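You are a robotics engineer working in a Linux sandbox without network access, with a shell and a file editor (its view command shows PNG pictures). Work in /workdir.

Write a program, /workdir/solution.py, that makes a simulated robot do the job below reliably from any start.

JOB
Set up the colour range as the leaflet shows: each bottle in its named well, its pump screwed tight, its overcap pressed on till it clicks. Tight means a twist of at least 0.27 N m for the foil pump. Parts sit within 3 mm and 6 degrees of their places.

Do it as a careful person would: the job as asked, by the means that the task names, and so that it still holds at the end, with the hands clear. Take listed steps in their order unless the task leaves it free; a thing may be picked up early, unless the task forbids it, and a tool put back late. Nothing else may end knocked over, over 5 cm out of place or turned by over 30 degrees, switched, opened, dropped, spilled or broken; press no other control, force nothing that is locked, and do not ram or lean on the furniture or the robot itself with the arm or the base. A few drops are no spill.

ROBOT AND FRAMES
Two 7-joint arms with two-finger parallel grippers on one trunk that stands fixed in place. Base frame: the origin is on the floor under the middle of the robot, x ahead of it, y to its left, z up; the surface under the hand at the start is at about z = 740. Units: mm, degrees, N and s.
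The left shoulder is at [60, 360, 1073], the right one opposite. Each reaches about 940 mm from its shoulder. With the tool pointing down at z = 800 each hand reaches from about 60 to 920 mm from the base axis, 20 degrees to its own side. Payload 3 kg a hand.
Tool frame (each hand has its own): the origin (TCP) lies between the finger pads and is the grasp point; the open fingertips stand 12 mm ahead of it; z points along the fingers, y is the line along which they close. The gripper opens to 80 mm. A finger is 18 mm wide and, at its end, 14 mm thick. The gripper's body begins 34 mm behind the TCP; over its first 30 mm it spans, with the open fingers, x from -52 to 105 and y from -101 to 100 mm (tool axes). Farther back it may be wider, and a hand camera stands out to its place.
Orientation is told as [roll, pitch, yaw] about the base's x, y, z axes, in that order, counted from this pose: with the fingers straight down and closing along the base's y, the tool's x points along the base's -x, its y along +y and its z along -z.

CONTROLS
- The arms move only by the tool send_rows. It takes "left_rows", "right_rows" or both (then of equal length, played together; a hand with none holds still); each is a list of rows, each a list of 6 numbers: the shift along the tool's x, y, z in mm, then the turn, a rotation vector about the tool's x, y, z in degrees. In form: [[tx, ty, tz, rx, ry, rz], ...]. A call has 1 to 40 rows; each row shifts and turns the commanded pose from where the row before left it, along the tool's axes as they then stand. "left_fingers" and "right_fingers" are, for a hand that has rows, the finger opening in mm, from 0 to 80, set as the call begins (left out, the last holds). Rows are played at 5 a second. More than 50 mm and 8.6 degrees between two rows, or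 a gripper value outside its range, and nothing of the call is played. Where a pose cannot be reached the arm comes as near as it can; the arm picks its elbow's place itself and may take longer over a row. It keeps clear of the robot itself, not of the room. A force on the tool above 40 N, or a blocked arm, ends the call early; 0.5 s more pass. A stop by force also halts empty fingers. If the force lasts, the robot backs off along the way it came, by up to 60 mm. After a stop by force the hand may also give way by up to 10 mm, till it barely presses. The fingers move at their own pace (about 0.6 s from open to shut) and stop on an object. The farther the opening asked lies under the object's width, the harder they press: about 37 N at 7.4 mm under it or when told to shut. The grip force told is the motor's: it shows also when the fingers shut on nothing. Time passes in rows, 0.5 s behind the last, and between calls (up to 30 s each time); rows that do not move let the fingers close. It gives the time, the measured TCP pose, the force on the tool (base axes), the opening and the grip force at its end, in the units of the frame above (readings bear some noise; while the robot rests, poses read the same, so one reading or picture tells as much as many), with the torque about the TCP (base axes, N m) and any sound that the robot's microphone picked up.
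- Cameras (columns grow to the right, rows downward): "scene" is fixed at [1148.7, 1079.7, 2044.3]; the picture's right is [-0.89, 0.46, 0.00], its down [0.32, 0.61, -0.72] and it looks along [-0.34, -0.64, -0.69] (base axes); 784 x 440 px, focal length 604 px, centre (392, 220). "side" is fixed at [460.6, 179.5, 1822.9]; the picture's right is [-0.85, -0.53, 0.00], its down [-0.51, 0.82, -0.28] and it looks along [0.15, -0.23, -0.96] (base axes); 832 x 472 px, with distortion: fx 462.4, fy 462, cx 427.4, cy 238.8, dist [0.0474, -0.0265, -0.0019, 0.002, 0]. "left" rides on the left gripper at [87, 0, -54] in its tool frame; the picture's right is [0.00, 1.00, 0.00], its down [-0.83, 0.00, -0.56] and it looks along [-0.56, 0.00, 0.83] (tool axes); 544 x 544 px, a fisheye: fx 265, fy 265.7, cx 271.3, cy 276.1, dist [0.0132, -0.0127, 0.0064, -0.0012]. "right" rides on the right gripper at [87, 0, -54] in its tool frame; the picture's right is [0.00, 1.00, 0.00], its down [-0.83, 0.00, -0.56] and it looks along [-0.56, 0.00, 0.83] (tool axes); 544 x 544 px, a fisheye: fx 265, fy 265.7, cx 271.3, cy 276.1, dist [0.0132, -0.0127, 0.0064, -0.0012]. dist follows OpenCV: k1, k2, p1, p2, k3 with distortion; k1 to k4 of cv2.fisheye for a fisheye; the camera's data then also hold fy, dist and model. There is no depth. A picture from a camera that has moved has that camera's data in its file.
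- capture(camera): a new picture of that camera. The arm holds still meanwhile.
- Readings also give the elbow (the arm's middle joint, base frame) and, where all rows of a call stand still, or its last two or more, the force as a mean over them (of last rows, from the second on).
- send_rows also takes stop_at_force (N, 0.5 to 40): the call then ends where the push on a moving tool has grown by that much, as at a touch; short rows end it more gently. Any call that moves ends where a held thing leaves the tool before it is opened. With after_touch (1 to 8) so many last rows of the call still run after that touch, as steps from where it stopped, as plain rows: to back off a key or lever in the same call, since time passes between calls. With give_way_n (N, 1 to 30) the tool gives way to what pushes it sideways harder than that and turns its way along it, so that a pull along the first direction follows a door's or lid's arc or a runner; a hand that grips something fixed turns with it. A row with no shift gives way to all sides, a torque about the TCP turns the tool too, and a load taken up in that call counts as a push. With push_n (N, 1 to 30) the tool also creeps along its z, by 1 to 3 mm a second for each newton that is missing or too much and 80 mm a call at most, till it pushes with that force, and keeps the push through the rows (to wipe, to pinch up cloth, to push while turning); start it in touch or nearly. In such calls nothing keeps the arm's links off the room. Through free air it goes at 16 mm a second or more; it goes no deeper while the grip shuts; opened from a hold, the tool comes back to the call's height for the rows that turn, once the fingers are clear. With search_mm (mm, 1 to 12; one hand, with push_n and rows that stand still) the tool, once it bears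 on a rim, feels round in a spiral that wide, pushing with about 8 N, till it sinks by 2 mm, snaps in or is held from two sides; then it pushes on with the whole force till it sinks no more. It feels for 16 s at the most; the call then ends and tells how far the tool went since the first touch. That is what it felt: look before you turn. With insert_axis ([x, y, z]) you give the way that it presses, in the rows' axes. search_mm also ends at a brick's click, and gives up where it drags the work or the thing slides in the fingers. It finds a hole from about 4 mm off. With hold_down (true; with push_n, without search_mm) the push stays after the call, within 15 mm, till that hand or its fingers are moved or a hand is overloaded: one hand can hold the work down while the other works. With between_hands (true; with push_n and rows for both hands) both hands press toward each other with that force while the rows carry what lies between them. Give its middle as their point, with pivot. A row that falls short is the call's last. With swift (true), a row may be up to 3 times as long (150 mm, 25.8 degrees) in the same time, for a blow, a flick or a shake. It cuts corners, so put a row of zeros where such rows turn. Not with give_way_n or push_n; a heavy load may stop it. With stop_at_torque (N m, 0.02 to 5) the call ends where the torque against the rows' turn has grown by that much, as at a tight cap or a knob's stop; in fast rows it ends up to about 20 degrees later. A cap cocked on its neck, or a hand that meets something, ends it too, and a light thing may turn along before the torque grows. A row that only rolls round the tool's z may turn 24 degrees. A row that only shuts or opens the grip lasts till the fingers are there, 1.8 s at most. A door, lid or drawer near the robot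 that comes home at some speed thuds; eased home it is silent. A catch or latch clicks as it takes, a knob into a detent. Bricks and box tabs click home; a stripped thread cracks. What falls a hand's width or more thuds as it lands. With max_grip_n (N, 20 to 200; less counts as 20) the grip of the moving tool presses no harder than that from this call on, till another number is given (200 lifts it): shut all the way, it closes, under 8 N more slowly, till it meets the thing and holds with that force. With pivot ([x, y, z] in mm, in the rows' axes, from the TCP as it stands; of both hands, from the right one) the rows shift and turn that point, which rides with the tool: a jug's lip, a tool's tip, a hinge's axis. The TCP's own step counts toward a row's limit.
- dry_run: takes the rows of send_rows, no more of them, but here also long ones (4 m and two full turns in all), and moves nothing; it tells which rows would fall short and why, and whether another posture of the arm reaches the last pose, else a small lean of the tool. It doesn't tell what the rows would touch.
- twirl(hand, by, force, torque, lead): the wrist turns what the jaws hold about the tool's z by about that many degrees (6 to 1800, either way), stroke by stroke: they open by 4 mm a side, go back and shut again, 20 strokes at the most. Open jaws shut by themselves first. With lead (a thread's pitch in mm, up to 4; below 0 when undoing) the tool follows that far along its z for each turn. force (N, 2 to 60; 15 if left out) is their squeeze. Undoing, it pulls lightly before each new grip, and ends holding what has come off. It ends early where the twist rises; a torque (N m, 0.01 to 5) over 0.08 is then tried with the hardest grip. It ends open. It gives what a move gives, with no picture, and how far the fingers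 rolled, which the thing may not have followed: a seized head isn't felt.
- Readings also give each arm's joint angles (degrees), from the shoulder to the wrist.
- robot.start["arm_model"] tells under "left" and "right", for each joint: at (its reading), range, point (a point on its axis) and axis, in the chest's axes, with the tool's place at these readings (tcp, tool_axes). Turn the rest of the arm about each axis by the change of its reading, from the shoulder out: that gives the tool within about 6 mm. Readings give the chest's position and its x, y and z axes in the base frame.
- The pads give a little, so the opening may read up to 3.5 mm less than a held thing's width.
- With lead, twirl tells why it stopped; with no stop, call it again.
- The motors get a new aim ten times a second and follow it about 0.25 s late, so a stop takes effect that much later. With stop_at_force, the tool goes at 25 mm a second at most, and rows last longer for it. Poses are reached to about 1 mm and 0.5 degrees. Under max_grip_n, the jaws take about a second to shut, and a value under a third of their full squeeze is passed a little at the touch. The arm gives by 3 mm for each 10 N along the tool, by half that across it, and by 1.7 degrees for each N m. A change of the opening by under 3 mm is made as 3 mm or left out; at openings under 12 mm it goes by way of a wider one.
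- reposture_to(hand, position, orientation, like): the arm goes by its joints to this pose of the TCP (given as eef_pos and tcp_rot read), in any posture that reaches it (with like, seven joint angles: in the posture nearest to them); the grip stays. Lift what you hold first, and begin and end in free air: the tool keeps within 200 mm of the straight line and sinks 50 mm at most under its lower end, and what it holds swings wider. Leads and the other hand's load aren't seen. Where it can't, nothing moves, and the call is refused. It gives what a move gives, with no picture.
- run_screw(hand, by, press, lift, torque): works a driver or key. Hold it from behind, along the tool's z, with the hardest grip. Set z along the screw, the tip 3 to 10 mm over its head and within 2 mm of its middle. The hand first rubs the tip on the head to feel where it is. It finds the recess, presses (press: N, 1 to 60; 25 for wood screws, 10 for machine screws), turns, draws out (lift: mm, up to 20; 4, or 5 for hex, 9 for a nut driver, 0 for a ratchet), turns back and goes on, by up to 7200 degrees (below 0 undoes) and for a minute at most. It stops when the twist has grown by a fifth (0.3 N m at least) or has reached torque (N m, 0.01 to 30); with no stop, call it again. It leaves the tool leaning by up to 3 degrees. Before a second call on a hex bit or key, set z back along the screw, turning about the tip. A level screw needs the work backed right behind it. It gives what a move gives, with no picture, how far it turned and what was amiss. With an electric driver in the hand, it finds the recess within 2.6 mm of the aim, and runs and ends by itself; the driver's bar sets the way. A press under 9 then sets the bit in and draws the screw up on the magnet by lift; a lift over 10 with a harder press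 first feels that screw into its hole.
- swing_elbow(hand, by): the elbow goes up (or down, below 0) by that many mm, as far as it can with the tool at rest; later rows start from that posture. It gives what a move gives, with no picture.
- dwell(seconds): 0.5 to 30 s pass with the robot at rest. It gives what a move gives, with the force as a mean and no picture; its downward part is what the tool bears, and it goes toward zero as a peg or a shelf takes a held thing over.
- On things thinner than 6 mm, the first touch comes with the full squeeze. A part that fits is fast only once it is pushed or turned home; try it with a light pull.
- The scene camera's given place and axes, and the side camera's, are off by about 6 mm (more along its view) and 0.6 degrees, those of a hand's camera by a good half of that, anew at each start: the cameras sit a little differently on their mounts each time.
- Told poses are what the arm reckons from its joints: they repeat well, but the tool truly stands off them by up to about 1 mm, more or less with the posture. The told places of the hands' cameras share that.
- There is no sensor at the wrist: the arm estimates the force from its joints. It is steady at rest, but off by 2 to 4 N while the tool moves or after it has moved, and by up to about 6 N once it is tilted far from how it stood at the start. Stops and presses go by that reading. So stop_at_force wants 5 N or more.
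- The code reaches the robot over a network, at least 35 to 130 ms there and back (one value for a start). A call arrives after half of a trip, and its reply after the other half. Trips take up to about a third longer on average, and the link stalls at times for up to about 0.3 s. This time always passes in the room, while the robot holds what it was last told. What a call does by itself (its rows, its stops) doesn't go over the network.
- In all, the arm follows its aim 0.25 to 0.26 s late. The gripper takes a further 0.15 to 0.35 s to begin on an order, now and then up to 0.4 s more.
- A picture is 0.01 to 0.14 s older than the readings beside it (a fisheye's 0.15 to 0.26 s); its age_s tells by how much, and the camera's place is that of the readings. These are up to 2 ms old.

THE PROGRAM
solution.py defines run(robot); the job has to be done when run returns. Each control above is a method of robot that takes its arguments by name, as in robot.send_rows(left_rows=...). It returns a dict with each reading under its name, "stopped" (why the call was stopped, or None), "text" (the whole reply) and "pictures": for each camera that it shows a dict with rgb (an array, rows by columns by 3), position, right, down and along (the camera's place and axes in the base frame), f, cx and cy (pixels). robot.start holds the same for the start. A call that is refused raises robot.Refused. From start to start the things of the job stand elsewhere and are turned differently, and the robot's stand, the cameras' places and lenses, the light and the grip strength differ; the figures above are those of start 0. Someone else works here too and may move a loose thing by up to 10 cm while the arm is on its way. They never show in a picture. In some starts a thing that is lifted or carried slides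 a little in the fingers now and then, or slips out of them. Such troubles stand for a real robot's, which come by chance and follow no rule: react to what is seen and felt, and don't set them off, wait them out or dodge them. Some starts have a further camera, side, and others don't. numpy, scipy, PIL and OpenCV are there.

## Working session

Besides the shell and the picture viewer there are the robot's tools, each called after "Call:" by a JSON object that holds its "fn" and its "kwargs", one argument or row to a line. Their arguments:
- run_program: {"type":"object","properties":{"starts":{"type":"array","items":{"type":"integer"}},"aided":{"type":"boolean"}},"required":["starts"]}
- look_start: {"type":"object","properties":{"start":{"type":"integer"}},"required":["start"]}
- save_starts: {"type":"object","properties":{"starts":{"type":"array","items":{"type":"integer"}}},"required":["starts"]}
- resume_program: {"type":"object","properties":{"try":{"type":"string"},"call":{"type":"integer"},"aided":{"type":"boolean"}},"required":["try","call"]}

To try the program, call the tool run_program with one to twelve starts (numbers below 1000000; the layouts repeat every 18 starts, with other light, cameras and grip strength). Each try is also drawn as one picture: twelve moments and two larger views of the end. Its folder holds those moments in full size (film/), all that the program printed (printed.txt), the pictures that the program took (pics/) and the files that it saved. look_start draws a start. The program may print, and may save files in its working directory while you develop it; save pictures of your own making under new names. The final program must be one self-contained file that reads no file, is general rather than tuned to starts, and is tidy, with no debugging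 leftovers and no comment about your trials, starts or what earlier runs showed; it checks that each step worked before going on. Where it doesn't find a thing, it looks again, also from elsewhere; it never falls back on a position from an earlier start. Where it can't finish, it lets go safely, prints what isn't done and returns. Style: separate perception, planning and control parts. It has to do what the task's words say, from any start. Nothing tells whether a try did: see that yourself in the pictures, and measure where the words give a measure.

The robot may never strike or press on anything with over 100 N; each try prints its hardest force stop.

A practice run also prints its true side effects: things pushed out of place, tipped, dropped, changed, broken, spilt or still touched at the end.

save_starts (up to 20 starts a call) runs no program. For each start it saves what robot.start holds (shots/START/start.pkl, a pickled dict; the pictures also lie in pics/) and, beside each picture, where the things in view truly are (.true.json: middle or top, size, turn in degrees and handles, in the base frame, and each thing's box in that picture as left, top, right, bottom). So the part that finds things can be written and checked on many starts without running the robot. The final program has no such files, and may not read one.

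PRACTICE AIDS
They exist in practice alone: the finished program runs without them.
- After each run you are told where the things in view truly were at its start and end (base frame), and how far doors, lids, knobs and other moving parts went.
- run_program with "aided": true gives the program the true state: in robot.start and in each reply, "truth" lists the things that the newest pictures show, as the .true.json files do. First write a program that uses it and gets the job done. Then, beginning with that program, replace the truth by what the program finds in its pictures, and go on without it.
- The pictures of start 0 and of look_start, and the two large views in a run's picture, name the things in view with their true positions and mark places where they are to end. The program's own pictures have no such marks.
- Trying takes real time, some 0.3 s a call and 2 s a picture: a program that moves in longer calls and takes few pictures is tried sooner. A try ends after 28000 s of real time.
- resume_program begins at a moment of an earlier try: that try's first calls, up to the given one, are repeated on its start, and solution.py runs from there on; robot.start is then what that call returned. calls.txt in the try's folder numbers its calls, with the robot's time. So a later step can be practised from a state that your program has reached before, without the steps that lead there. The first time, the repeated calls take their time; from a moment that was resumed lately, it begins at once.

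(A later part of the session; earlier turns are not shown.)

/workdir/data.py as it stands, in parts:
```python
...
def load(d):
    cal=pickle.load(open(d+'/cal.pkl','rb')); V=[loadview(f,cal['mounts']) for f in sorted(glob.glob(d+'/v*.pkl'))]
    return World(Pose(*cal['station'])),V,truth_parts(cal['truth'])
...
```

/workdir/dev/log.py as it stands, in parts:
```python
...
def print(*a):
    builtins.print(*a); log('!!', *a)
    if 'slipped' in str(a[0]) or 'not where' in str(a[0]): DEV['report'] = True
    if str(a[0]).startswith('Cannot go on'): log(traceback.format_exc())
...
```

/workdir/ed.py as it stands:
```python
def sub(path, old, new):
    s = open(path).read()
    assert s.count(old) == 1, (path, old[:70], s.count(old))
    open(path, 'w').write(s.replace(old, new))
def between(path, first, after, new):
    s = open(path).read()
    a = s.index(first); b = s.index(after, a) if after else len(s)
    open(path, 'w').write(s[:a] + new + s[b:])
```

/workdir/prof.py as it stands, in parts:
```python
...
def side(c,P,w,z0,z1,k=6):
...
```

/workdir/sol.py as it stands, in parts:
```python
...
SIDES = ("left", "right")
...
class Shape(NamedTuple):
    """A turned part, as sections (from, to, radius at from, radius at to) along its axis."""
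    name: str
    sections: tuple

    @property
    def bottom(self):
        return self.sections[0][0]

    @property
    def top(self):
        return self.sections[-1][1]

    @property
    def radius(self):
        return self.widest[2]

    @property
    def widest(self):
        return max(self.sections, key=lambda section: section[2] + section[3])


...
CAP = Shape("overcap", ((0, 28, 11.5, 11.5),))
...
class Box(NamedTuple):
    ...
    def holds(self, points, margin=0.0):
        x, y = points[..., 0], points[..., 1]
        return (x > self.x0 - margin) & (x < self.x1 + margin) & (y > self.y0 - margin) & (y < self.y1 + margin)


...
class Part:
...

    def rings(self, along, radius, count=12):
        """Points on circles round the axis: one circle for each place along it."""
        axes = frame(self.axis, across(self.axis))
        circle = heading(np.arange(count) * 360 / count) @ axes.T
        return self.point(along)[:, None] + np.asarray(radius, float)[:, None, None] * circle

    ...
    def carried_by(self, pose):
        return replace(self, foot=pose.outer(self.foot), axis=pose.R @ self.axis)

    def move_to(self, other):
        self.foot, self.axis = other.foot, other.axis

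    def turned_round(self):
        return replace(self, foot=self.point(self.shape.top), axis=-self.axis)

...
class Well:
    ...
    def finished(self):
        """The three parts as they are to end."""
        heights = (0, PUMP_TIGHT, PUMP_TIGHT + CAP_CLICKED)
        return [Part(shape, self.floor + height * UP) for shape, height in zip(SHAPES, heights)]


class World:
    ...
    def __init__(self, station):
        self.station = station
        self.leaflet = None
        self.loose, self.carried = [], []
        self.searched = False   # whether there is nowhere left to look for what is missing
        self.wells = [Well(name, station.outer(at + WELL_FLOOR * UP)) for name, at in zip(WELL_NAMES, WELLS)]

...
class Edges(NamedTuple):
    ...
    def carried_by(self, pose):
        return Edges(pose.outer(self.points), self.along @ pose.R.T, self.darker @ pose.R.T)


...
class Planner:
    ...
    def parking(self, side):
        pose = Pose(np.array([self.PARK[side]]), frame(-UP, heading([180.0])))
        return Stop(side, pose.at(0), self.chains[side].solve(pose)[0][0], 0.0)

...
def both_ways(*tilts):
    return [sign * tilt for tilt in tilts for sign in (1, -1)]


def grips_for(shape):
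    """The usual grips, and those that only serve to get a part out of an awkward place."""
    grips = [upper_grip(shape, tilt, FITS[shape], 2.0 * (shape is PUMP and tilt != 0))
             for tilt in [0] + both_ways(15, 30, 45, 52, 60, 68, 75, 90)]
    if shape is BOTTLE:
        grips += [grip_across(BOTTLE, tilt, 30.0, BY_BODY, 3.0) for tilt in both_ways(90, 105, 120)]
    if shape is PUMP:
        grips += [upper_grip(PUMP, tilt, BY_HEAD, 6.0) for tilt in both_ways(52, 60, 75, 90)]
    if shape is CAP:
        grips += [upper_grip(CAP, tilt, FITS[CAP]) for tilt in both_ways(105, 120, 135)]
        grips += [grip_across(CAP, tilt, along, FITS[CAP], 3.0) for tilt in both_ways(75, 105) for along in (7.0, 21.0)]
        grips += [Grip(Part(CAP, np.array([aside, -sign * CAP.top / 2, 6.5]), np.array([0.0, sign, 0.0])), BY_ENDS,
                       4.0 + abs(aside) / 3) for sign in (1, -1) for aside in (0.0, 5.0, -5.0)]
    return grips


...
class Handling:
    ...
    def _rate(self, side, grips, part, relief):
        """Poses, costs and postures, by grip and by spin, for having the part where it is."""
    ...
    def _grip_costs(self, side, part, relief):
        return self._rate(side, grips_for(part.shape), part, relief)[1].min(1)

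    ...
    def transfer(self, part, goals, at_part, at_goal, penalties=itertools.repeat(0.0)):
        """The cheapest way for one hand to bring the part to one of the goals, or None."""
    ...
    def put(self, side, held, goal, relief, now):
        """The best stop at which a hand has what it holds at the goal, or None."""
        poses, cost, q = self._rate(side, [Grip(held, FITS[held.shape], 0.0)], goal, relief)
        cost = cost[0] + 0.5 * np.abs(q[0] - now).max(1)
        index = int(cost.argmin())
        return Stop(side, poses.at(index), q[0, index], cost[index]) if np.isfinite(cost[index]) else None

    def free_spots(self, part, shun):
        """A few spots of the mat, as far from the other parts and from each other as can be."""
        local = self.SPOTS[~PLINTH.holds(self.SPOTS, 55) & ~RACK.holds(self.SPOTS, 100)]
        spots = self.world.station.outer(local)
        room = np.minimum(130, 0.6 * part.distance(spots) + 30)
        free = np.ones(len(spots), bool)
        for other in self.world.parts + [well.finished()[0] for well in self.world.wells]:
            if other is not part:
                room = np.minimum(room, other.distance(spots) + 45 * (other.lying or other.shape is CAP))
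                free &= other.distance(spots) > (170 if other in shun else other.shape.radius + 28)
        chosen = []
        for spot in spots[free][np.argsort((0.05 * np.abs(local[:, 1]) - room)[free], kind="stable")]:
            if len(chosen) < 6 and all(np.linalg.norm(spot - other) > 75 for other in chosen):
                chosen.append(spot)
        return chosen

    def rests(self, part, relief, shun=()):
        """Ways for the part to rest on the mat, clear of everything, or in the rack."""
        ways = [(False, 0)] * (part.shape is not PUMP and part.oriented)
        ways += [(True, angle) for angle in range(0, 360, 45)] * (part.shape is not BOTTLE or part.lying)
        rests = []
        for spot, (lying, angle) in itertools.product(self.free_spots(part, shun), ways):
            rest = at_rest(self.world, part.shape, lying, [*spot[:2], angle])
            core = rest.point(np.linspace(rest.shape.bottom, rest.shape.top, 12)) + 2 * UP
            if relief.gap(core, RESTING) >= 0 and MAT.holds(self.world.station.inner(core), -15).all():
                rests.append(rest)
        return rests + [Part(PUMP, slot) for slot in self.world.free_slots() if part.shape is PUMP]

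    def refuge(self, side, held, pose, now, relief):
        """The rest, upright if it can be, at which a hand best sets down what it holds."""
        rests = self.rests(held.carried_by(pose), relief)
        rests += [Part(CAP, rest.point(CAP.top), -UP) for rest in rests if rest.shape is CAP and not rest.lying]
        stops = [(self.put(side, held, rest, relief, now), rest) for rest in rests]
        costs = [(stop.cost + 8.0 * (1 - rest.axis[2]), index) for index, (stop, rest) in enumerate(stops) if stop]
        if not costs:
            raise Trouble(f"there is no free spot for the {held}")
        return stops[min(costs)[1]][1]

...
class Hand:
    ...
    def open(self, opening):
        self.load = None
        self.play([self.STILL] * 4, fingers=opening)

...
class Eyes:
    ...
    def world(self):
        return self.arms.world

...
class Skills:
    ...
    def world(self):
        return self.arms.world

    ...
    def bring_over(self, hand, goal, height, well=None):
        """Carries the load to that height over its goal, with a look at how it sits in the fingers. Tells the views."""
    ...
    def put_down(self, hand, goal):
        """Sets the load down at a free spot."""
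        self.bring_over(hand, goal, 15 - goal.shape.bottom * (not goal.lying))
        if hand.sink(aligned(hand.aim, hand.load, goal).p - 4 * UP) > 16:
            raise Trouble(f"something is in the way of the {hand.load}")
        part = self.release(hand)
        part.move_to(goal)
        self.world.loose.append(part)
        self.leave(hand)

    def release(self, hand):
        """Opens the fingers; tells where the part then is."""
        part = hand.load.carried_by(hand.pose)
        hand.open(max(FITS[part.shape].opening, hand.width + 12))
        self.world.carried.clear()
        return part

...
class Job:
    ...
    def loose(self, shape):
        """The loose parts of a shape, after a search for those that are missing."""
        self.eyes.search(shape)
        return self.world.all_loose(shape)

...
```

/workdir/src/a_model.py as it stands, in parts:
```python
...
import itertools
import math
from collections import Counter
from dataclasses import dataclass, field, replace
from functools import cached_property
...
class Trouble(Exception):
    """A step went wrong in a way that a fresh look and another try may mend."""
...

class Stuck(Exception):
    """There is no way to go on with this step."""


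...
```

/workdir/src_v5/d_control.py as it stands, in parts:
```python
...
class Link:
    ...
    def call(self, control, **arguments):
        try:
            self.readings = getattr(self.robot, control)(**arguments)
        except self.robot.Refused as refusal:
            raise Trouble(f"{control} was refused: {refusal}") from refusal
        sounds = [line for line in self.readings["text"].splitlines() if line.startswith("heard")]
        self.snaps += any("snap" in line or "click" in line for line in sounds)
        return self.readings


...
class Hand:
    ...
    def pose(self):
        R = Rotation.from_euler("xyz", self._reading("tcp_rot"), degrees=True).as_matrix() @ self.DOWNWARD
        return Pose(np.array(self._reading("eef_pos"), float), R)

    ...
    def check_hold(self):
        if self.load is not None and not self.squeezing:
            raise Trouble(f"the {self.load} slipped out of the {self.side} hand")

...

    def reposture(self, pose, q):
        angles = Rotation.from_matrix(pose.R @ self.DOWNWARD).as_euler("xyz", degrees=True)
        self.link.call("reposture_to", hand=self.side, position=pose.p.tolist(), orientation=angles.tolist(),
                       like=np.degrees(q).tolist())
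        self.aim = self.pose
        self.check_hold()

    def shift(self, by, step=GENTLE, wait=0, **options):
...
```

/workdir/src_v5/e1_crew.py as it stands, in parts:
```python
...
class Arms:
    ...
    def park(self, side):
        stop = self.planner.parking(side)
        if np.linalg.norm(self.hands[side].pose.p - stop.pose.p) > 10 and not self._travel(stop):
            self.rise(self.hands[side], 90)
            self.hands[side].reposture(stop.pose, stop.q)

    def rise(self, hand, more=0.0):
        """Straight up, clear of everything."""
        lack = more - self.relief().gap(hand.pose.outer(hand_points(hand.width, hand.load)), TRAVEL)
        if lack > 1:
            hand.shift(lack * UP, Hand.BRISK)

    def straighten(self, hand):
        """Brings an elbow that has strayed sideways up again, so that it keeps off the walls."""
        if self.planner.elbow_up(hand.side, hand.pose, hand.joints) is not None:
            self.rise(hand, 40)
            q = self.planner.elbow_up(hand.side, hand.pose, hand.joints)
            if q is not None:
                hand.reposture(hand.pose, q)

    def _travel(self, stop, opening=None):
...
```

```bash
cd /workdir/runs/034_start115; grep -nE "^>|!!|vote|falls" log.txt | awk -F: '$1>1400' | cut -c1-190 | head -70
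```

```text
1409:>> insert white
1411:!! INJECT overcap [-86.3, 105.8, 109.7]
1413:!! the overcap slipped out of the right hand; trying anew
1415:> search_near overcap@[531.0, 67.2, 924.5]ax[-0.4, 0.68, 0.62]
1433:>>> inspect overcap@[603.5, -160.4, 902.0]ax[0.0, 0.0, 1.0]
1446:>>> inspect overcap@[602.7, 34.5, 902.0]ax[0.0, 0.0, 1.0]
1460:>>> inspect overcap@[709.8, 49.8, 760.7]ax[-0.79, 0.06, 0.61]
1472:>>> inspect overcap@[712.0, -95.5, 760.7]ax[-0.6, 0.52, 0.61]
1485:>>> inspect overcap@[602.9, 67.4, 786.5]ax[0.18, -0.98, 0.0]
1499:>>> inspect overcap@[497.2, 106.3, 764.0]ax[0.0, 0.0, 1.0]
1515:!! found overcap@[497.8, 106.1, 764.0]ax[0.0, 0.0, 1.0] local [-106.8, 136.0, -11.0] true-err [-0.2, 0.1, 0.0] tilt 180 yaw -50.0
1516:> fit_cap white
1517:>> pick T(overcap@[497.8, 106.1, 764.0]ax[0.0, 0.0, 1.0] -> [604.6, 34.2, 902.0] right phi 0 cost 0.1)
1530:>> insert white
1558:!! the overcap does not go over the pump at the white well, so it must be upside down; trying anew
1560:> refuge overcap@[0.3, 0.0, 1.9]ax[-0.0, -0.0, 1.0]
1561:> put_down overcap@[429.5, 160.1, 764.0]ax[-0.0, -0.0, -1.0]
1571:> fit_cap blue
1572:>> pick T(overcap@[689.1, 134.8, 761.5]ax[0.99, 0.14, -0.0] -> [604.6, -29.8, 902.0] left phi 75 cost 6.8)
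1586:>> insert blue
1597:>>> let_stand blue
1602:>> press blue
1619:> fit_cap amber
1620:>> lay_aside overcap@[429.5, 160.1, 764.0]ax[-0.0, -0.0, -1.0] overcap@[604.6, -93.8, 902.0]ax[0.0, 0.0, 1.0]
1621:>> pick T(overcap@[634.5, 146.9, 764.0]ax[0.0, 0.0, 1.0] -> [604.6, -93.8, 902.0] left phi -30 cost 8.2)
1633:>> insert amber
1662:!! the overcap does not go over the pump at the amber well, so it must be upside down; trying anew
1664:> refuge overcap@[2.2, 0.0, 3.5]ax[0.5, 0.0, 0.87]
1665:> put_down overcap@[669.5, 220.2, 764.0]ax[-0.0, -0.0, -1.0]
1675:> fit_cap amber
1676:>> lay_aside overcap@[429.5, 160.1, 764.0]ax[-0.0, -0.0, -1.0] overcap@[604.8, -93.0, 902.0]ax[0.0, 0.0, 1.0]
1677:>>> pick T(overcap@[429.5, 160.1, 764.0]ax[-0.0, -0.0, -1.0] -> [519.4, 310.1, 761.5] right phi -120 cost 7.5)
1691:>>> put_down overcap@[519.4, 310.1, 761.5]ax[0.0, 1.0, 0.0]
1693:!! the overcap slipped out of the right hand; trying anew
1695:> search_near overcap@[502.7, 284.5, 782.3]ax[-0.24, 0.94, -0.22]
1715:>>> inspect overcap@[502.1, 245.4, 761.5]ax[-0.49, 0.87, 0.0]
1732:!! found overcap@[502.1, 245.4, 761.5]ax[-0.48, 0.88, 0.0] local [-102.3, 275.3, -13.5] true-err [0.1, 0.4, -0.5] tilt 90 yaw -151.0
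1733:> fit_cap clear
1734:>> orient overcap@[502.1, 245.4, 761.5]ax[-0.48, 0.88, 0.0]
1746:   vote 0.18 2 truth says +1
1747:>> pick T(overcap@[502.1, 245.4, 761.5]ax[-0.48, 0.88, 0.0] -> [604.7, -157.8, 902.0] right phi -75 cost 2.1)
1760:>> insert clear
1771:>>> work_in clear
1775:>>> let_stand clear
1780:>> press clear
1791:> fit_cap white
1792:>> lay_aside overcap@[669.5, 220.2, 764.0]ax[-0.0, -0.0, -1.0] overcap@[606.2, 34.9, 902.0]ax[0.0, 0.0, 1.0]
1793:!! no overcap can be brought to the white well; trying anew
1794:> fit_cap white
1795:>> lay_aside overcap@[669.5, 220.2, 764.0]ax[-0.0, -0.0, -1.0] overcap@[606.2, 34.9, 902.0]ax[0.0, 0.0, 1.0]
1796:!! no overcap can be brought to the white well; trying anew
1797:> fit_cap amber
1798:>> lay_aside overcap@[669.5, 220.2, 764.0]ax[-0.0, -0.0, -1.0] overcap@[604.8, -93.0, 902.0]ax[0.0, 0.0, 1.0]
1799:!! no overcap can be brought to the amber well; trying anew
1800:> fit_cap amber
1801:>> lay_aside overcap@[669.5, 220.2, 764.0]ax[-0.0, -0.0, -1.0] overcap@[604.8, -93.0, 902.0]ax[0.0, 0.0, 1.0]
1802:!! no overcap can be brought to the amber well; trying anew
1803:> fit_cap white
1804:>> lay_aside overcap@[669.5, 220.2, 764.0]ax[-0.0, -0.0, -1.0] overcap@[606.2, 34.9, 902.0]ax[0.0, 0.0, 1.0]
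1805:!! no overcap can be brought to the white well; trying anew
1806:> fit_cap white
1807:>> lay_aside overcap@[669.5, 220.2, 764.0]ax[-0.0, -0.0, -1.0] overcap@[606.2, 34.9, 902.0]ax[0.0, 0.0, 1.0]
1808:!! no overcap can be brought to the white well; trying anew
1809:> fit_cap amber
1810:>> lay_aside overcap@[669.5, 220.2, 764.0]ax[-0.0, -0.0, -1.0] overcap@[604.8, -93.0, 902.0]ax[0.0, 0.0, 1.0]
1811:!! no overcap can be brought to the amber well; trying anew
1812:> fit_cap amber
1813:>> lay_aside overcap@[669.5, 220.2, 764.0]ax[-0.0, -0.0, -1.0] overcap@[604.8, -93.0, 902.0]ax[0.0, 0.0, 1.0]
1814:!! no overcap can be brought to the amber well; trying anew
1816:!! Not done: the white well has no clicked overcap; the amber well has no clicked overcap.
```

```bash
cd /workdir/runs/034_start115; grep -nE "overcap" log.txt | grep -E "^[0-9]+:(>|!!)" | awk -F: '$1<1410' | cut -c1-190 | head -50; sed -n 1621,1674p log.txt | cut -c1-210
```

```text
197:!! UNFOUND pump overcap [415.0, 94.0, 762.0] local [-189.5, 123.9, -13.0] tilt 90 yaw 88.0 [746.0, 777.0]
288:!! UNFOUND pump overcap [415.0, 94.0, 762.0] local [-189.5, 123.9, -13.0] tilt 90 yaw 88.0 [746.0, 777.0]
486:>>> inspect overcap@[414.1, 93.8, 761.5]ax[1.0, -0.02, 0.0]
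504:!! found overcap@[414.9, 94.4, 761.5]ax[-1.0, 0.04, 0.0] local [-189.6, 124.4, -13.5] true-err [-0.1, 0.4, -0.5] tilt 90 yaw 88.0
1153:>> orient overcap@[473.8, -116.7, 761.5]ax[0.89, 0.45, 0.0]
1166:>> orient overcap@[644.6, 196.2, 761.5]ax[0.1, -0.99, 0.0]
1178:>> orient overcap@[446.5, 9.0, 761.5]ax[-0.44, 0.9, 0.0]
1203:>> orient overcap@[690.0, 135.0, 761.5]ax[-0.99, -0.16, 0.0]
1216:>> orient overcap@[414.9, 94.4, 761.5]ax[-1.0, 0.04, 0.0]
1229:>> pick T(overcap@[644.3, 196.6, 761.5]ax[-0.1, 0.99, -0.0] -> [604.5, 98.2, 902.0] left phi -45 cost 2.2)
1244:!! INJECT overcap [-6.4, 199.9, 37.7]
1246:!! the overcap slipped out of the left hand; trying anew
1248:> search_near overcap@[588.7, 160.2, 824.6]ax[0.62, 0.61, 0.5]
1266:>>> inspect overcap@[605.1, -94.5, 902.0]ax[0.0, 0.0, 1.0]
1280:>>> inspect overcap@[670.3, -3.8, 761.5]ax[1.0, 0.0, 0.0]
1295:>>> inspect overcap@[688.2, -84.3, 761.5]ax[-0.9, -0.43, 0.0]
1310:>>> inspect overcap@[636.4, 148.8, 761.5]ax[0.98, 0.18, 0.0]
1324:>>> inspect overcap@[634.0, 147.7, 764.0]ax[0.0, 0.0, 1.0]
1337:!! found overcap@[634.5, 146.9, 764.0]ax[0.0, 0.0, 1.0] local [30.0, 176.7, -11.0] true-err [-0.5, -0.1, 0.0] tilt 180 yaw -83.0
1339:>> pick T(overcap@[446.2, 10.5, 761.5]ax[-0.43, 0.9, 0.0] -> [604.5, 98.2, 902.0] left phi 90 cost 2.4)
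1396:>> pick T(overcap@[414.0, 94.7, 761.5]ax[-1.0, 0.04, 0.0] -> [604.6, 34.2, 902.0] right phi -45 cost 2.5)
>> pick T(overcap@[634.5, 146.9, 764.0]ax[0.0, 0.0, 1.0] -> [604.6, -93.8, 902.0] left phi -30 cost 8.2)
   1527 l 6 {'fingers': 37.0} t 2175.6 p [634.1, 147.1, 944.6] r [   0.  -30. -120.] q7 -124 F [2.5, 0.2, 1.9] Tz -0.05 w 37.0 g 0.0  
   above left q [  10.   24.    4.  105.   31.   64. -124.] elbow [261.0, 319.9, 1327.1] cost 7.5
   pic 238 left
   refit overcap@[634.0, 146.4, 764.0]ax[0.0, 0.0, 1.0] moved [-0.5, -0.5, 0.0] q 0.21 proof 0.25 true-err [-1.0, -0.6, 0.0] tilt 180 yaw -83.0
   1530 l 13  t 2180.3 p [633.8, 145.9, 797.3] r [   0.  -30. -120.] q7 -132 F [2.3, 0.8, 2.3] Tz 0.13 w 37.0 g 0.0  
   pic 239 left
   refit overcap@[633.2, 143.8, 764.0]ax[0.0, 0.0, 1.0] moved [-0.9, -2.7, 0.0] q 0.26 proof 0.26 true-err [-1.8, -3.2, 0.0] tilt 180 yaw -83.0
   1533 l 1  t 2182.6 p [633.9, 145.8, 794.1] r [   0.  -30. -120.] q7 -132 F [2.8, 0.3, 1.8] Tz 0.05 w 37.0 g 0.0  
   1534 l 7 {'force': 7.0} t 2184.6 p [634.2, 145.9, 767.8] r [  -0.  -30. -120.] q7 -132 F [2.2, 0.0, 2.0] Tz 0.13 w 37.0 g 0.1  
   1535 l 4 {'n': 20.0, 'fingers': 0.0} t 2187.1 p [634.6, 145.7, 768.1] r [  -0.  -30. -120.] q7 -132 F [1.2, -0.3, 2.2] Tz 0.06 w 23.0 g 16.0  
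   1536 l 2  t 2188.1 p [635.1, 145.5, 788.3] r [  -0.  -30. -120.] q7 -131 F [2.5, 0.7, 0.6] Tz -0.04 w 23.0 g 15.8 true-err [-2.8, -5.3, 0.2] tilt 179 yaw -108.0 
>> insert amber
   1538 l 8  t 2190.6 p [634.8, 146.6, 948.3] r [  -0.  -30. -120.] q7 -123 F [2.5, 1.4, -0.5] Tz -0.01 w 22.8 g 15.9 true-err [-3.1, -5.2, 0.2] tilt 179 yaw -108.0 
   1539 l 16  t 2194.4 p [604.9, -93.7, 946.3] r [   0.  -30. -135.] q7 -113 F [1.4, 0.9, 1.4] Tz 0.13 w 22.8 g 15.9 true-err [-5.0, -3.6, 0.2] tilt 179 yaw -123.0 
   above left q [  26.   40.   10.   80.   25.   69. -113.] elbow [293.9, 231.9, 1261.1] cost 0.2
   pic 240 left
   held overcap gain 0.09 moved [-1.2, 0.0, 0.7] swung 1.0 before true-err [-4.2, -3.6, 0.3] tilt 179 yaw -123.0 after true-err [-5.1, -4.5, 0.3] t
   1542 l 1  t 2196.9 p [604.7, -93.9, 941.8] r [   0.  -30. -135.] q7 -113 F [0.8, -0.6, 1.6] Tz 0.09 w 22.8 g 15.9 true-err [-4.2, -3.8, -0.3] tilt 179 yaw -123.0 
   pic 241 left
   stack amber 2 moved [0.2, 0.9] q 0.21 true-err [-0.2, 0.0, 0.5] tilt 0 yaw 65.0
   1545 l 1  t 2199.5 p [604.2, -93.3, 938.2] r [   0.  -30. -135.] q7 -113 F [2.5, 0.0, 0.9] Tz 0.1 w 22.8 g 16.0 true-err [-4.7, -4.2, 0.1] tilt 180 yaw -123.0 
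   1546 l 9 {'force': 7.0} t 2200.9 p [605.0, -93.5, 928.3] r [   0.  -30. -135.] q7 -113 F [0.6, 2.3, 3.6] Tz 0.15 w 22.8 g 16.6 true-err [-4.9, -4.4, 0.2] tilt 180 yaw -124.0 ["stopped in row 4 (left hand): t
   1547 l 7 {'force': 7.0} t 2202.2 p [605.7, -93.5, 928.2] r [   0.  -30. -135.] q7 -113 F [1.8, 1.7, 4.0] Tz 0.18 w 22.8 g 15.3 true-err [-5.2, -4.4, 0.1] tilt 180 yaw -124.0 ["stopped in row 3 (left hand): t
   1548 l 1  t 2203.0 p [604.5, -93.0, 930.1] r [   0.  -30. -135.] q7 -113 F [2.1, 0.4, 0.4] Tz 0.06 w 22.8 g 16.4 true-err [-4.4, -3.9, -0.0] tilt 180 yaw -124.0 
   1549 l 1  t 2203.8 p [606.2, -92.9, 930.4] r [  -0.  -30. -135.] q7 -113 F [1.6, -0.1, 1.0] Tz 0.14 w 22.8 g 16.8 true-err [-4.7, -3.8, -0.7] tilt 179 yaw -124.0 
   1550 l 7 {'force': 7.0} t 2204.9 p [606.6, -93.4, 928.5] r [  -0.  -30. -135.] q7 -113 F [2.7, -0.1, 4.3] Tz -0.02 w 22.8 g 16.4 true-err [-5.3, -4.3, 0.4] tilt 180 yaw -124.0 ["stopped in row 2 (left hand):
   1551 l 7 {'force': 7.0} t 2206.1 p [606.4, -92.5, 928.4] r [   0.  -30. -135.] q7 -113 F [0.9, 1.5, 3.7] Tz 0.09 w 22.8 g 15.9 true-err [-4.5, -3.4, 0.3] tilt 180 yaw -124.0 ["stopped in row 3 (left hand): t
   1552 l 1  t 2206.9 p [606.2, -92.5, 930.2] r [   0.  -30. -135.] q7 -113 F [1.1, 1.5, 1.5] Tz 0.16 w 22.8 g 15.8 true-err [-4.7, -3.4, 0.1] tilt 180 yaw -124.0 
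   1553 l 1  t 2207.7 p [605.2, -91.0, 931.3] r [  -0.  -30. -135.] q7 -113 F [2.2, 0.6, 1.4] Tz 0.03 w 22.8 g 15.9 true-err [-4.7, -3.9, -0.8] tilt 179 yaw -124.0 
   1554 l 7 {'force': 7.0} t 2208.8 p [604.4, -90.8, 928.4] r [  -0.  -30. -135.] q7 -113 F [1.6, 3.3, 3.4] Tz 0.27 w 22.8 g 15.8 true-err [-4.5, -3.7, 0.3] tilt 180 yaw -124.0 ["stopped in row 3 (left hand): t
   1555 l 7 {'force': 7.0} t 2210.0 p [604.5, -90.8, 928.3] r [  -0.  -30. -135.] q7 -113 F [2.0, 0.9, 3.0] Tz 0.06 w 22.8 g 15.8 true-err [-4.4, -3.7, 0.2] tilt 180 yaw -124.0 ["stopped in row 3 (left hand): t
   1556 l 1  t 2210.8 p [604.2, -90.4, 930.9] r [  -0.  -30. -135.] q7 -113 F [0.7, 0.7, -0.5] Tz -0.06 w 22.8 g 15.6 true-err [-4.7, -4.3, -0.2] tilt 180 yaw -124.0 
   1557 l 1  t 2211.6 p [602.6, -93.2, 930.8] r [  -0.  -30. -135.] q7 -113 F [0.4, 4.7, 1.5] Tz 0.37 w 22.8 g 16.1 true-err [-5.3, -4.0, -0.3] tilt 180 yaw -124.0 
   1558 l 7 {'force': 7.0} t 2212.8 p [602.9, -93.3, 928.1] r [  -0.  -30. -135.] q7 -113 F [-0.8, 3.9, 3.4] Tz 0.28 w 22.8 g 16.2 true-err [-5.0, -4.1, -0.0] tilt 180 yaw -125.0 ["stopped in row 3 (left hand):
   1559 l 7 {'force': 7.0} t 2214.0 p [603.1, -93.8, 928.2] r [   0.  -30. -135.] q7 -113 F [2.6, 2.6, 4.2] Tz 0.12 w 22.8 g 15.4 true-err [-4.7, -3.6, 0.1] tilt 180 yaw -125.0 ["stopped in row 3 (left hand): t
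   1560 l 1  t 2214.8 p [602.4, -92.8, 930.1] r [   0.  -30. -135.] q7 -113 F [3.7, 1.2, 0.4] Tz -0.01 w 22.8 g 15.5 true-err [-4.4, -3.6, 0.0] tilt 180 yaw -125.0 
   1561 l 1  t 2215.6 p [604.6, -95.2, 930.8] r [  -0.  -30. -135.] q7 -112 F [2.0, 0.1, 1.4] Tz 0.02 w 22.8 g 15.0 true-err [-4.3, -4.1, -0.3] tilt 180 yaw -125.0 
   1562 l 7 {'force': 7.0} t 2216.8 p [604.8, -95.2, 928.3] r [  -0.  -30. -135.] q7 -113 F [1.4, 1.4, 2.7] Tz 0.24 w 22.8 g 16.2 true-err [-5.1, -4.1, 0.2] tilt 180 yaw -125.0 ["stopped in row 3 (left hand): t
   1563 l 7 {'force': 7.0} t 2218.0 p [604.8, -95.9, 928.2] r [   0.  -30. -135.] q7 -113 F [1.4, 1.7, 3.0] Tz 0.11 w 22.8 g 14.8 true-err [-5.1, -3.8, 0.1] tilt 180 yaw -125.0 ["stopped in row 3 (left hand): t
   1564 l 1  t 2218.8 p [604.4, -95.6, 930.0] r [   0.  -30. -135.] q7 -113 F [0.8, 1.6, 0.0] Tz 0.11 w 22.8 g 15.4 true-err [-4.5, -4.5, -0.1] tilt 180 yaw -125.0 
!! the overcap does not go over the pump at the amber well, so it must be upside down; trying anew
   1565 l 2  t 2219.8 p [604.2, -95.5, 955.2] r [   0.  -30. -135.] q7 -111 F [1.4, 1.1, -1.2] Tz -0.14 w 22.8 g 16.3 true-err [-4.7, -4.4, 0.1] tilt 180 yaw -125.0 
> refuge overcap@[2.2, 0.0, 3.5]ax[0.5, 0.0, 0.87]
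> put_down overcap@[669.5, 220.2, 764.0]ax[-0.0, -0.0, -1.0]
   1567 l 38  t 2228.6 p [667.9, 220.6, 785.1] r [   0.  -30. -120.] q7 -136 F [0.9, 1.8, 0.8] Tz -0.01 w 22.8 g 16.1 true-err [-4.0, -5.3, -0.0] tilt 179 yaw -110.0 
   above left q [   6.   44.    1.   97.   33.   57. -136.] elbow [337.2, 330.2, 1242.8] cost 0.2
   pic 242 left
   held overcap gain 0.19 moved [-2.2, 0.0, 1.3] swung 0.8 before true-err [-4.0, -5.3, 0.1] tilt 179 yaw -110.0 after true-err [-5.3, -7.5, 0.1] t
   1570 l 1  t 2231.0 p [668.8, 219.9, 781.6] r [  -0.  -30. -120.] q7 -136 F [0.4, 0.8, 1.0] Tz 0.17 w 22.8 g 16.1 true-err [-3.1, -4.9, -0.5] tilt 180 yaw -110.0 
   pic 243 left
   1573 l 5 {'force': 7.0} t 2234.0 p [669.2, 219.7, 767.6] r [  -0.  -30. -120.] q7 -136 F [2.1, 1.3, 1.9] Tz 0.18 w 22.8 g 15.9 true-err [-3.7, -5.1, -0.5] tilt 180 yaw -110.0 ["stopped in row 5 (left hand): 
   1574 l 4 {'fingers': 37.0} t 2235.7 p [669.2, 219.6, 767.6] r [  -0.  -30. -120.] q7 -136 F [2.1, 1.2, 1.9] Tz 0.18 w 36.7 g 0.1  
   1575 l 4  t 2237.1 p [668.2, 220.3, 812.5] r [  -0.  -30. -120.] q7 -134 F [1.6, 1.8, 0.3] Tz -0.01 w 36.7 g 0.1  
```

```bash
cd /workdir/runs; for d in 02[5-9]_* 03[0-4]_*; do [ -f $d/log.txt ] || continue; grep -E "^!! (INJECT|the .* slipped)" $d/log.txt | awk -v d=$d '/INJECT/{inj=1; next} {if(!inj) print d, $0; inj=0}'; done | cut -c1-110; ls -d 02[5-9]_* 03[0-4]_* | cut -d_ -f1 | uniq -c; cat ../dev/drop.py
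```

```text
030_start38 !! the pump slipped out of the right hand; trying anew
030_start39 !! the blue bottle slipped out of the right hand; trying anew
030_start41 !! the white bottle slipped out of the left hand; trying anew
030_start44 !! the overcap slipped out of the left hand; trying anew
030_start47 !! the amber bottle slipped out of the left hand; trying anew
031_start56 !! the overcap slipped out of the right hand; trying anew
031_start69 !! the white bottle slipped out of the left hand; trying anew
031_start69 !! the overcap slipped out of the left hand; trying anew
033_start102 !! the overcap slipped out of the left hand; trying anew
033_start104 !! the overcap slipped out of the left hand; trying anew
033_start108 !! the overcap slipped out of the left hand; trying anew
034_start115 !! the black bottle slipped out of the right hand; trying anew
034_start115 !! the pump slipped out of the right hand; trying anew
034_start115 !! the overcap slipped out of the right hand; trying anew
034_start116 !! the pump slipped out of the left hand; trying anew
      1 025
      1 026
      1 027
      3 028
      1 029
     12 030
      6 031
     12 032
     12 033
      6 034


# ---------------- fault injection: lets parts fall on their way, to practise finding them again
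DEV['budget'] = 520
_play, _pick_plain = Hand.play, Skills.pick
def _pick_drop(self, transfer):
    rng = DEV.setdefault('rng', np.random.default_rng(int(abs(self.arms.link.robot.start['left_eef_pos'][0]) * 10)))
    done = DEV.setdefault('dropped', Counter()); shape = transfer.part.shape
    DEV['drop'] = None
    if rng.random() < 0.45 and done[shape] < (2 if shape is CAP else 3):
        DEV['drop'] = int(rng.integers(3, 27)); done[shape] += 1
    return _pick_plain(self, transfer)
Skills.pick = _pick_drop
def _play_drop(self, rows, fingers=None, **options):
    if self.load is not None and DEV.get('drop') is not None and not options:
        k = DEV['drop']
        if k < len(rows):
            DEV['drop'] = None
            if k: _play(self, rows[:k], fingers)
            log('!! INJECT', self.load.shape.name, r1(DEV['job'].world.station.inner(self.load.carried_by(self.pose).middle)))
            _play(self, rows[k:k + 3] + [self.STILL], self.width + 14)
            raise Trouble('slipped (injected)')
        DEV['drop'] -= len(rows)
    return _play(self, rows, fingers, **options)
Hand.play = _play_drop
```

```bash
cd /workdir/runs/034_start117; grep -nE "^>|!!|vote|falls" log.txt | grep -v inspect | awk -F: '$1<900' | cut -c1-175 | head -90
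```

```text
1:> survey
72:> stand_bottle black
73:>> lay_aside overcap@[715.4, 51.4, 761.5]ax[0.89, -0.45, 0.0] overcap@[654.6, -130.6, 901.0]ax[0.0, 0.0, 1.0]
74:>>> pick T(overcap@[715.4, 51.4, 761.5]ax[0.89, -0.45, 0.0] -> [720.1, 149.3, 761.5] left phi 999 cost 8.8)
82:!! the overcap is not where it was; trying anew
83:> search_near overcap@[715.1, 52.4, 761.5]ax[0.9, -0.44, 0.0]
115:!! found overcap@[755.3, -28.1, 761.5]ax[-0.59, -0.81, 0.0] local [100.5, 102.7, -13.5] true-err [0.3, -0.1, 0.5] tilt 89 yaw 144.0
116:> stand_bottle black
117:>> lay_aside overcap@[755.3, -28.1, 761.5]ax[-0.59, -0.81, 0.0] overcap@[654.6, -130.6, 901.0]ax[0.0, 0.0, 1.0]
118:>>> pick T(overcap@[755.3, -28.1, 761.5]ax[-0.59, -0.81, 0.0] -> [479.9, 29.7, 761.5] right phi 999 cost 8.8)
132:>>> put_down overcap@[479.9, 29.7, 761.5]ax[-0.71, -0.71, 0.0]
144:>> pick T(black bottle@[477.8, 291.0, 812.5]ax[0.0, 0.0, 1.0] -> [654.8, -2.6, 820.5] right phi -15 cost 0.4)
158:>> insert black
167:>>> let_stand black
172:> stand_bottle white
173:>> pick T(white bottle@[554.1, -74.2, 812.5]ax[0.0, 0.0, 1.0] -> [654.7, -66.6, 820.5] right phi 0 cost 0.2)
187:>> insert white
196:>>> let_stand white
201:> stand_bottle blue
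202:>> pick T(blue bottle@[487.7, 190.2, 812.5]ax[0.0, 0.0, 1.0] -> [654.6, -130.6, 820.5] right phi 0 cost 0.2)
216:>> insert blue
218:!! INJECT bottle [-127.1, 201.5, 77.1]
220:!! the blue bottle slipped out of the right hand; trying anew
222:> search_near blue bottle@[546.1, 33.7, 843.8]ax[0.0, -0.0, 1.0]
253:!! found bottle@[536.6, 52.4, 812.5]ax[0.0, 0.0, 1.0] local [-118.4, 182.8, 37.5] true-err [-0.4, -0.6, 0.5] tilt 0 yaw 22.0
254:> stand_bottle blue
255:>> pick T(blue bottle@[536.6, 52.4, 812.5]ax[0.0, 0.0, 1.0] -> [654.6, -130.6, 820.5] right phi 0 cost 0.1)
268:>> insert blue
279:>>> let_stand blue
284:> stand_bottle amber
285:>> pick T(amber bottle@[666.8, 238.4, 812.5]ax[0.0, 0.0, 1.0] -> [654.5, -194.6, 820.5] left phi -15 cost 0.7)
300:>> insert amber
311:>>> let_stand amber
316:> stand_bottle clear
317:>> pick T(clear bottle@[558.2, 159.9, 812.5]ax[0.0, 0.0, 1.0] -> [654.4, -258.6, 820.5] right phi 0 cost 0.3)
332:>> insert clear
335:!! INJECT bottle [-115.3, -40.7, 76.8]
337:!! the clear bottle slipped out of the right hand; trying anew
339:> search_near clear bottle@[555.6, -208.1, 852.4]ax[0.01, 0.01, 1.0]
369:!! found bottle@[539.1, -176.4, 812.5]ax[0.0, 0.0, 1.0] local [-115.4, -46.0, 37.5] true-err [-0.9, -0.4, 0.5] tilt 0 yaw -105.0
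444:!! UNFOUND pump overcap [253.0, 123.0, 12.0] local [-402.0, 252.9, -763.0] tilt 90 yaw -129.0 [0.0, 23.0]
445:> stand_bottle clear
625:>> pick T(clear bottle@[539.1, -176.4, 812.5]ax[0.0, 0.0, 1.0] -> [654.4, -258.6, 820.5] right phi 0 cost 0.2)
642:>> insert clear
652:>>> let_stand clear
657:> fit_pump black
658:>> pick T(pump@[536.5, -325.9, 887.0]ax[0.0, 0.0, 1.0] -> [654.2, -3.1, 893.5] right phi 0 cost 1.9)
672:!! INJECT pump [-118.0, -196.2, 200.4]
674:!! the pump slipped out of the right hand; trying anew
676:> search_near pump@[536.4, -326.2, 1009.0]ax[-0.0, -0.0, 1.0]
711:!! found pump@[531.1, -326.6, 887.0]ax[0.0, 0.0, 1.0] local [-123.2, -196.2, 112.0] true-err [0.1, -0.6, 0.0] tilt 0 yaw -90.0
729:!! UNFOUND pump overcap [253.0, 123.0, 12.0] local [-402.0, 252.9, -763.0] tilt 90 yaw -129.0 [0.0, 23.0]
730:> fit_pump black
731:>> pick T(pump@[536.4, -376.3, 887.0]ax[0.0, 0.0, 1.0] -> [654.2, -3.1, 893.5] right phi 0 cost 1.9)
745:>> insert black
748:!! INJECT pump [-13.7, -59.4, 279.5]
750:!! the pump slipped out of the right hand; trying anew
752:> search_near pump@[655.9, -96.5, 1050.4]ax[-0.01, 0.01, 1.0]
790:!! found pump@[529.5, 16.7, 763.5]ax[0.75, -0.66, 0.0] local [-125.3, 147.1, -11.5] true-err [-1.0, -0.9, -0.5] tilt 90 yaw -132.0
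821:!! UNFOUND display bottle [663.0, -65.0, 822.0] local [8.3, 65.6, 47.0] tilt 9 yaw 109.0 [757.0, 887.0]
822:!! UNFOUND pump overcap [-21.0, 711.0, 12.0] local [-677.0, 840.5, -763.0] tilt 90 yaw 120.0 [-3.0, 26.0]
823:!! UNFOUND pump overcap [115.0, -66.0, 12.0] local [-539.7, 63.7, -763.0] tilt 90 yaw -126.0 [-4.0, 27.0]
824:> fit_pump white
825:>> pick T(pump@[531.1, -326.6, 887.0]ax[0.0, 0.0, 1.0] -> [654.9, -66.7, 893.5] right phi 0 cost 1.9)
838:>> insert white
850:>>> work_in white
856:>>> let_stand white
872:!! the pump is not where it was; trying anew
873:> search_near pump@[653.0, -64.9, 893.5]ax[0.0, 0.0, 1.0]
```

```bash
cd /workdir; python - <<'E'
import json,glob,collections
c=collections.Counter()
for s in range(18):
    f=sorted(glob.glob(f'shots/{s}/pics/*scene*.true.json'))
    T=json.load(open(f[0])); T=T if isinstance(T,list) else T.get('things',T)
    for t in T:
        if 'overcap' in t['name'] or 'bottle' in t['name']: c[t['name'],t.get('tilt')]+=1
print(c)
E
```

```text
Counter({('pump overcap', 90): 88, ('display bottle', 0): 83, ('display bottle', 90): 7, ('pump overcap', 89): 2})
```

```bash
cd /workdir; cp -r src src_v6; cat ed.py; python - <<'E'
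from ed import *
sub('src/a_model.py','''class Stuck(Exception):''','''class Refusal(Trouble):
    """The robot would not take an order, and nothing has moved."""


class Stuck(Exception):''')
sub('src/d_control.py','''raise Trouble(f"{control} was refused: {refusal}") from refusal''','''raise Refusal(f"{control} was refused: {refusal}") from refusal''')
sub('src/d_control.py','''    def reposture(self, pose, q):
        angles = Rotation.from_matrix(pose.R @ self.DOWNWARD).as_euler("xyz", degrees=True)
        self.link.call("reposture_to", hand=self.side, position=pose.p.tolist(), orientation=angles.tolist(),
                       like=np.degrees(q).tolist())
        self.aim = self.pose
        self.check_hold()
''','''    def reposture(self, pose, q=None):
        """Goes to a pose by its joints, in a posture like the given one; tells whether the robot found a way there."""
        with warnings.catch_warnings(action="ignore"):      # with the tool level, any of the equal sets of angles will do
            angles = Rotation.from_matrix(pose.R @ self.DOWNWARD).as_euler("xyz", degrees=True)
        posture = {} if q is None else {"like": np.degrees(q).tolist()}
        try:
            self.link.call("reposture_to", hand=self.side, position=pose.p.tolist(), orientation=angles.tolist(), **posture)
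        except Refusal:
            return False
        self.aim = self.pose
        self.check_hold()
        return True
''')
sub('src/a_model.py','''import math
''','''import math
import warnings
''')
sub('src/e1_crew.py','''        stop = self.planner.parking(side)
        if np.linalg.norm(self.hands[side].pose.p - stop.pose.p) > 10 and not self._travel(stop):
            self.rise(self.hands[side], 90)
            self.hands[side].reposture(stop.pose, stop.q)
''','''        hand, stop = self.hands[side], self.planner.parking(side)
        if np.linalg.norm(hand.pose.p - stop.pose.p) > 10 and not self._travel(stop):
            self.rise(hand, 90)
            if not (hand.reposture(stop.pose, stop.q) or hand.reposture(stop.pose)):
                raise Trouble(f"the {side} arm finds no way to its parking place")
''')
sub('src/e1_crew.py','''        """Brings an elbow that has strayed sideways up again, so that it keeps off the walls."""''','''        """Brings an elbow that has strayed sideways up again, if it can be done, so that it keeps off the walls."""''')
E
python --version; grep -n "version" runs/034_start113/printed.txt | head -2
```

```text
def sub(path, old, new):
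    s = open(path).read()
    assert s.count(old) == 1, (path, old[:70], s.count(old))
    open(path, 'w').write(s.replace(old, new))
def between(path, first, after, new):
    s = open(path).read()
    a = s.index(first); b = s.index(after, a) if after else len(s)
    open(path, 'w').write(s[:a] + new + s[b:])
Python 3.13.15
```

```bash
cd /workdir; python - <<'E'
from ed import *
sub('src/d_control.py','''        with warnings.catch_warnings(action="ignore"):      # with the tool level, any of the equal sets of angles will do
            angles =''','''        with warnings.catch_warnings():
            warnings.simplefilter("ignore")     # a level tool has many sets of angles, and any of them will do
            angles =''')
sub('src/c2_grips.py','''for tilt in both_ways(105, 120, 135)]''','''for tilt in both_ways(105, 120, 128, 135, 142, 160) + [180]]''')
sub('src/a_model.py','''    def rings(self, along''','''    @property
    def upside_down(self):
        return bool(self.axis[2] <= -0.7)

    def rings(self, along''')
sub('src/a_model.py','''        self.searched = False ''','''        self.avoided = []       # rests at which a part could not be set down
        self.searched = False ''')
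sub('src/c2_grips.py','''        for other in self.world.parts + [well.finished()[0] for well in self.world.wells]:''','''        for other in self.world.parts + self.world.avoided + [well.finished()[0] for well in self.world.wells]:''')
between('src/c2_grips.py','''    def refuge(self''',None,'''    def upsetting_cost(self, rest, relief):
        """If an overcap stands upside down there: the cost of a grip so slanting that it can be laid on its side."""
        if not rest.upside_down:
            return 0.0
        slanting = [grip for grip in grips_for(CAP) if 0.6 < grip.held.axis[2] < 0.75]
        return min(20.0, *(self._rate(side, slanting, rest, relief)[1].min() for side in SIDES))

    def refuge(self, side, held, pose, now, relief):
        """The rest, upright if it can be, at which a hand best sets down what it holds."""
        stops = [(self.put(side, held, rest, relief, now), rest) for rest in self.rests(held.carried_by(pose), relief)]
        costs = [(stop.cost + 8.0 * (1 - rest.axis[2]) + self.upsetting_cost(rest, relief), index)
                 for index, (stop, rest) in enumerate(stops) if stop]
        if not costs:
            raise Trouble(f"there is no free spot for the {held}")
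        return stops[min(costs)[1]][1]

    def detour(self, part, goal, now, later, at_goal, shun=()):
        """The first leg of a way to the goal by a free spot, with the cost of both legs; or None."""
        own = np.array([grip.cost for grip in grips_for(part.shape)])
        ends = {side: self._grip_costs(side, goal, at_goal) + own for side in SIDES}
        rests = self.rests(part, now, shun)
        onward = [min(40.0, *((self._grip_costs(side, rest, later) + ends[side]).min() for side in SIDES)) +
                  2.0 * rest.lying + self.upsetting_cost(rest, later) for rest in rests]
        return self.transfer(part, rests, now, now, onward)
''')
sub('src/c2_grips.py','''                rests.append(rest)
        return rests +''','''                rests.append(rest)
        rests += [rest.turned_round() for rest in rests if part.shape is CAP and part.axis[2] < 0 and not rest.lying]
        return rests +''')
sub('src/e3_skills.py','''        self.bring_over(hand, goal, 15 - goal.shape.bottom * (not goal.lying))
''','''        self.world.avoided.append(goal)
        self.bring_over(hand, goal, 15 - goal.shape.bottom * (not goal.lying))
''')
sub('src/e3_skills.py','''        part = self.release(hand)
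        part.move_to(goal)
        self.world.loose.append(part)
''','''        self.world.avoided.remove(goal)
        part = self.release(hand)
        part.move_to(goal)
        self.world.loose.append(part)
''')
E
cat sol.py | head -5; cat build.py; cat t13.py | head -40
```

```text
"""Sets up the colour range: bottles into their wells, pumps screwed tight, overcaps clicked on.

The file has five parts: the model of the things, perception, planning, control and the job.
Lengths are in mm, angles in degrees unless a name says otherwise, forces in N.
"""
import sys,glob
def source(extra=()):
    return ''.join(open(f).read() for f in sorted(glob.glob('/workdir/src/*.py'))+list(extra))
if __name__=='__main__':
    s=source(sys.argv[1:]); compile(s,'solution.py','exec'); open('/workdir/solution.py','w').write(s); open('/workdir/sol.py','w').write(source())
    print(len(s.split('\n')),'lines')
from data import *
from lay import layout
import json,sys
start=pickle.load(open('shots/0/start.pkl','rb'))
def world_of(s):
    O,B,C=layout(s); w=World(Pose(np.array([O[0],O[1],775.]),np.eye(3)))
    T=json.load(open(f'sv/{s}/truth.json')); w.loose=truth_parts(T)
    w.leaflet=Pose(w.station.outer([150.,LY.get(s,0),-29.5]),turn(UP,0.))
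    return w
LY={}
def show(t):
    if t is None: return 'none'
    g=t.grip.held; return f"{t.pick.side[0]} phi {np.degrees(np.arctan2(g.axis[0],-g.axis[2])) if abs(g.axis[1])<.5 else 999:.0f} cost {t.cost:.1f} pick {t.pick.cost:.1f}"
if __name__=='__main__':
  pl=Planner(start)
  for s in map(int,sys.argv[1:]):
    w=world_of(s); H=Handling(pl,w); t0=time.time()
    final=[p for well in w.wells for p in well.finished()]; R=Relief(w,final)
    print('layout',s,w.station.p[:2],'cap pick costs in final',[round(float(H.pick_cost(c,R)),1) for c in w.all_loose(CAP)])
    out=[]
    for b in w.all_loose(BOTTLE):
        well=w.wells[WELL_NAMES.index(b.colour)]; r=Relief(w,[p for p in w.parts if p is not b]); out.append(show(H.transfer(b,[well.seat(BOTTLE)],r,r)))
    print('  B',out); out=[]
    for i,well in enumerate(w.wells):
        p=w.all_loose(PUMP)[i]; r=Relief(w,[q for q in final+w.all_loose(PUMP) if q is not p and q.shape is not CAP and not(q.shape is PUMP and np.linalg.norm((q.foot-well.floor)[:2])<5)])
        out.append(show(H.transfer(p,[well.finished()[1]],r,r)))
    print('  P',out); out=[]
    for i,well in enumerate(w.wells):
        r2=Relief(w,[q for q in final if q.shape is BOTTLE or np.linalg.norm((q.foot-well.floor)[:2])>5])
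        out.append([round(float(t.cost),1) if t else None for t in (H.transfer(c,[well.finished()[2]],Relief(w,final+[q for q in w.all_loose(CAP) if q is not c]),r2) for c in w.all_loose(CAP))])
    print('  C',out,round(time.time()-t0))
```

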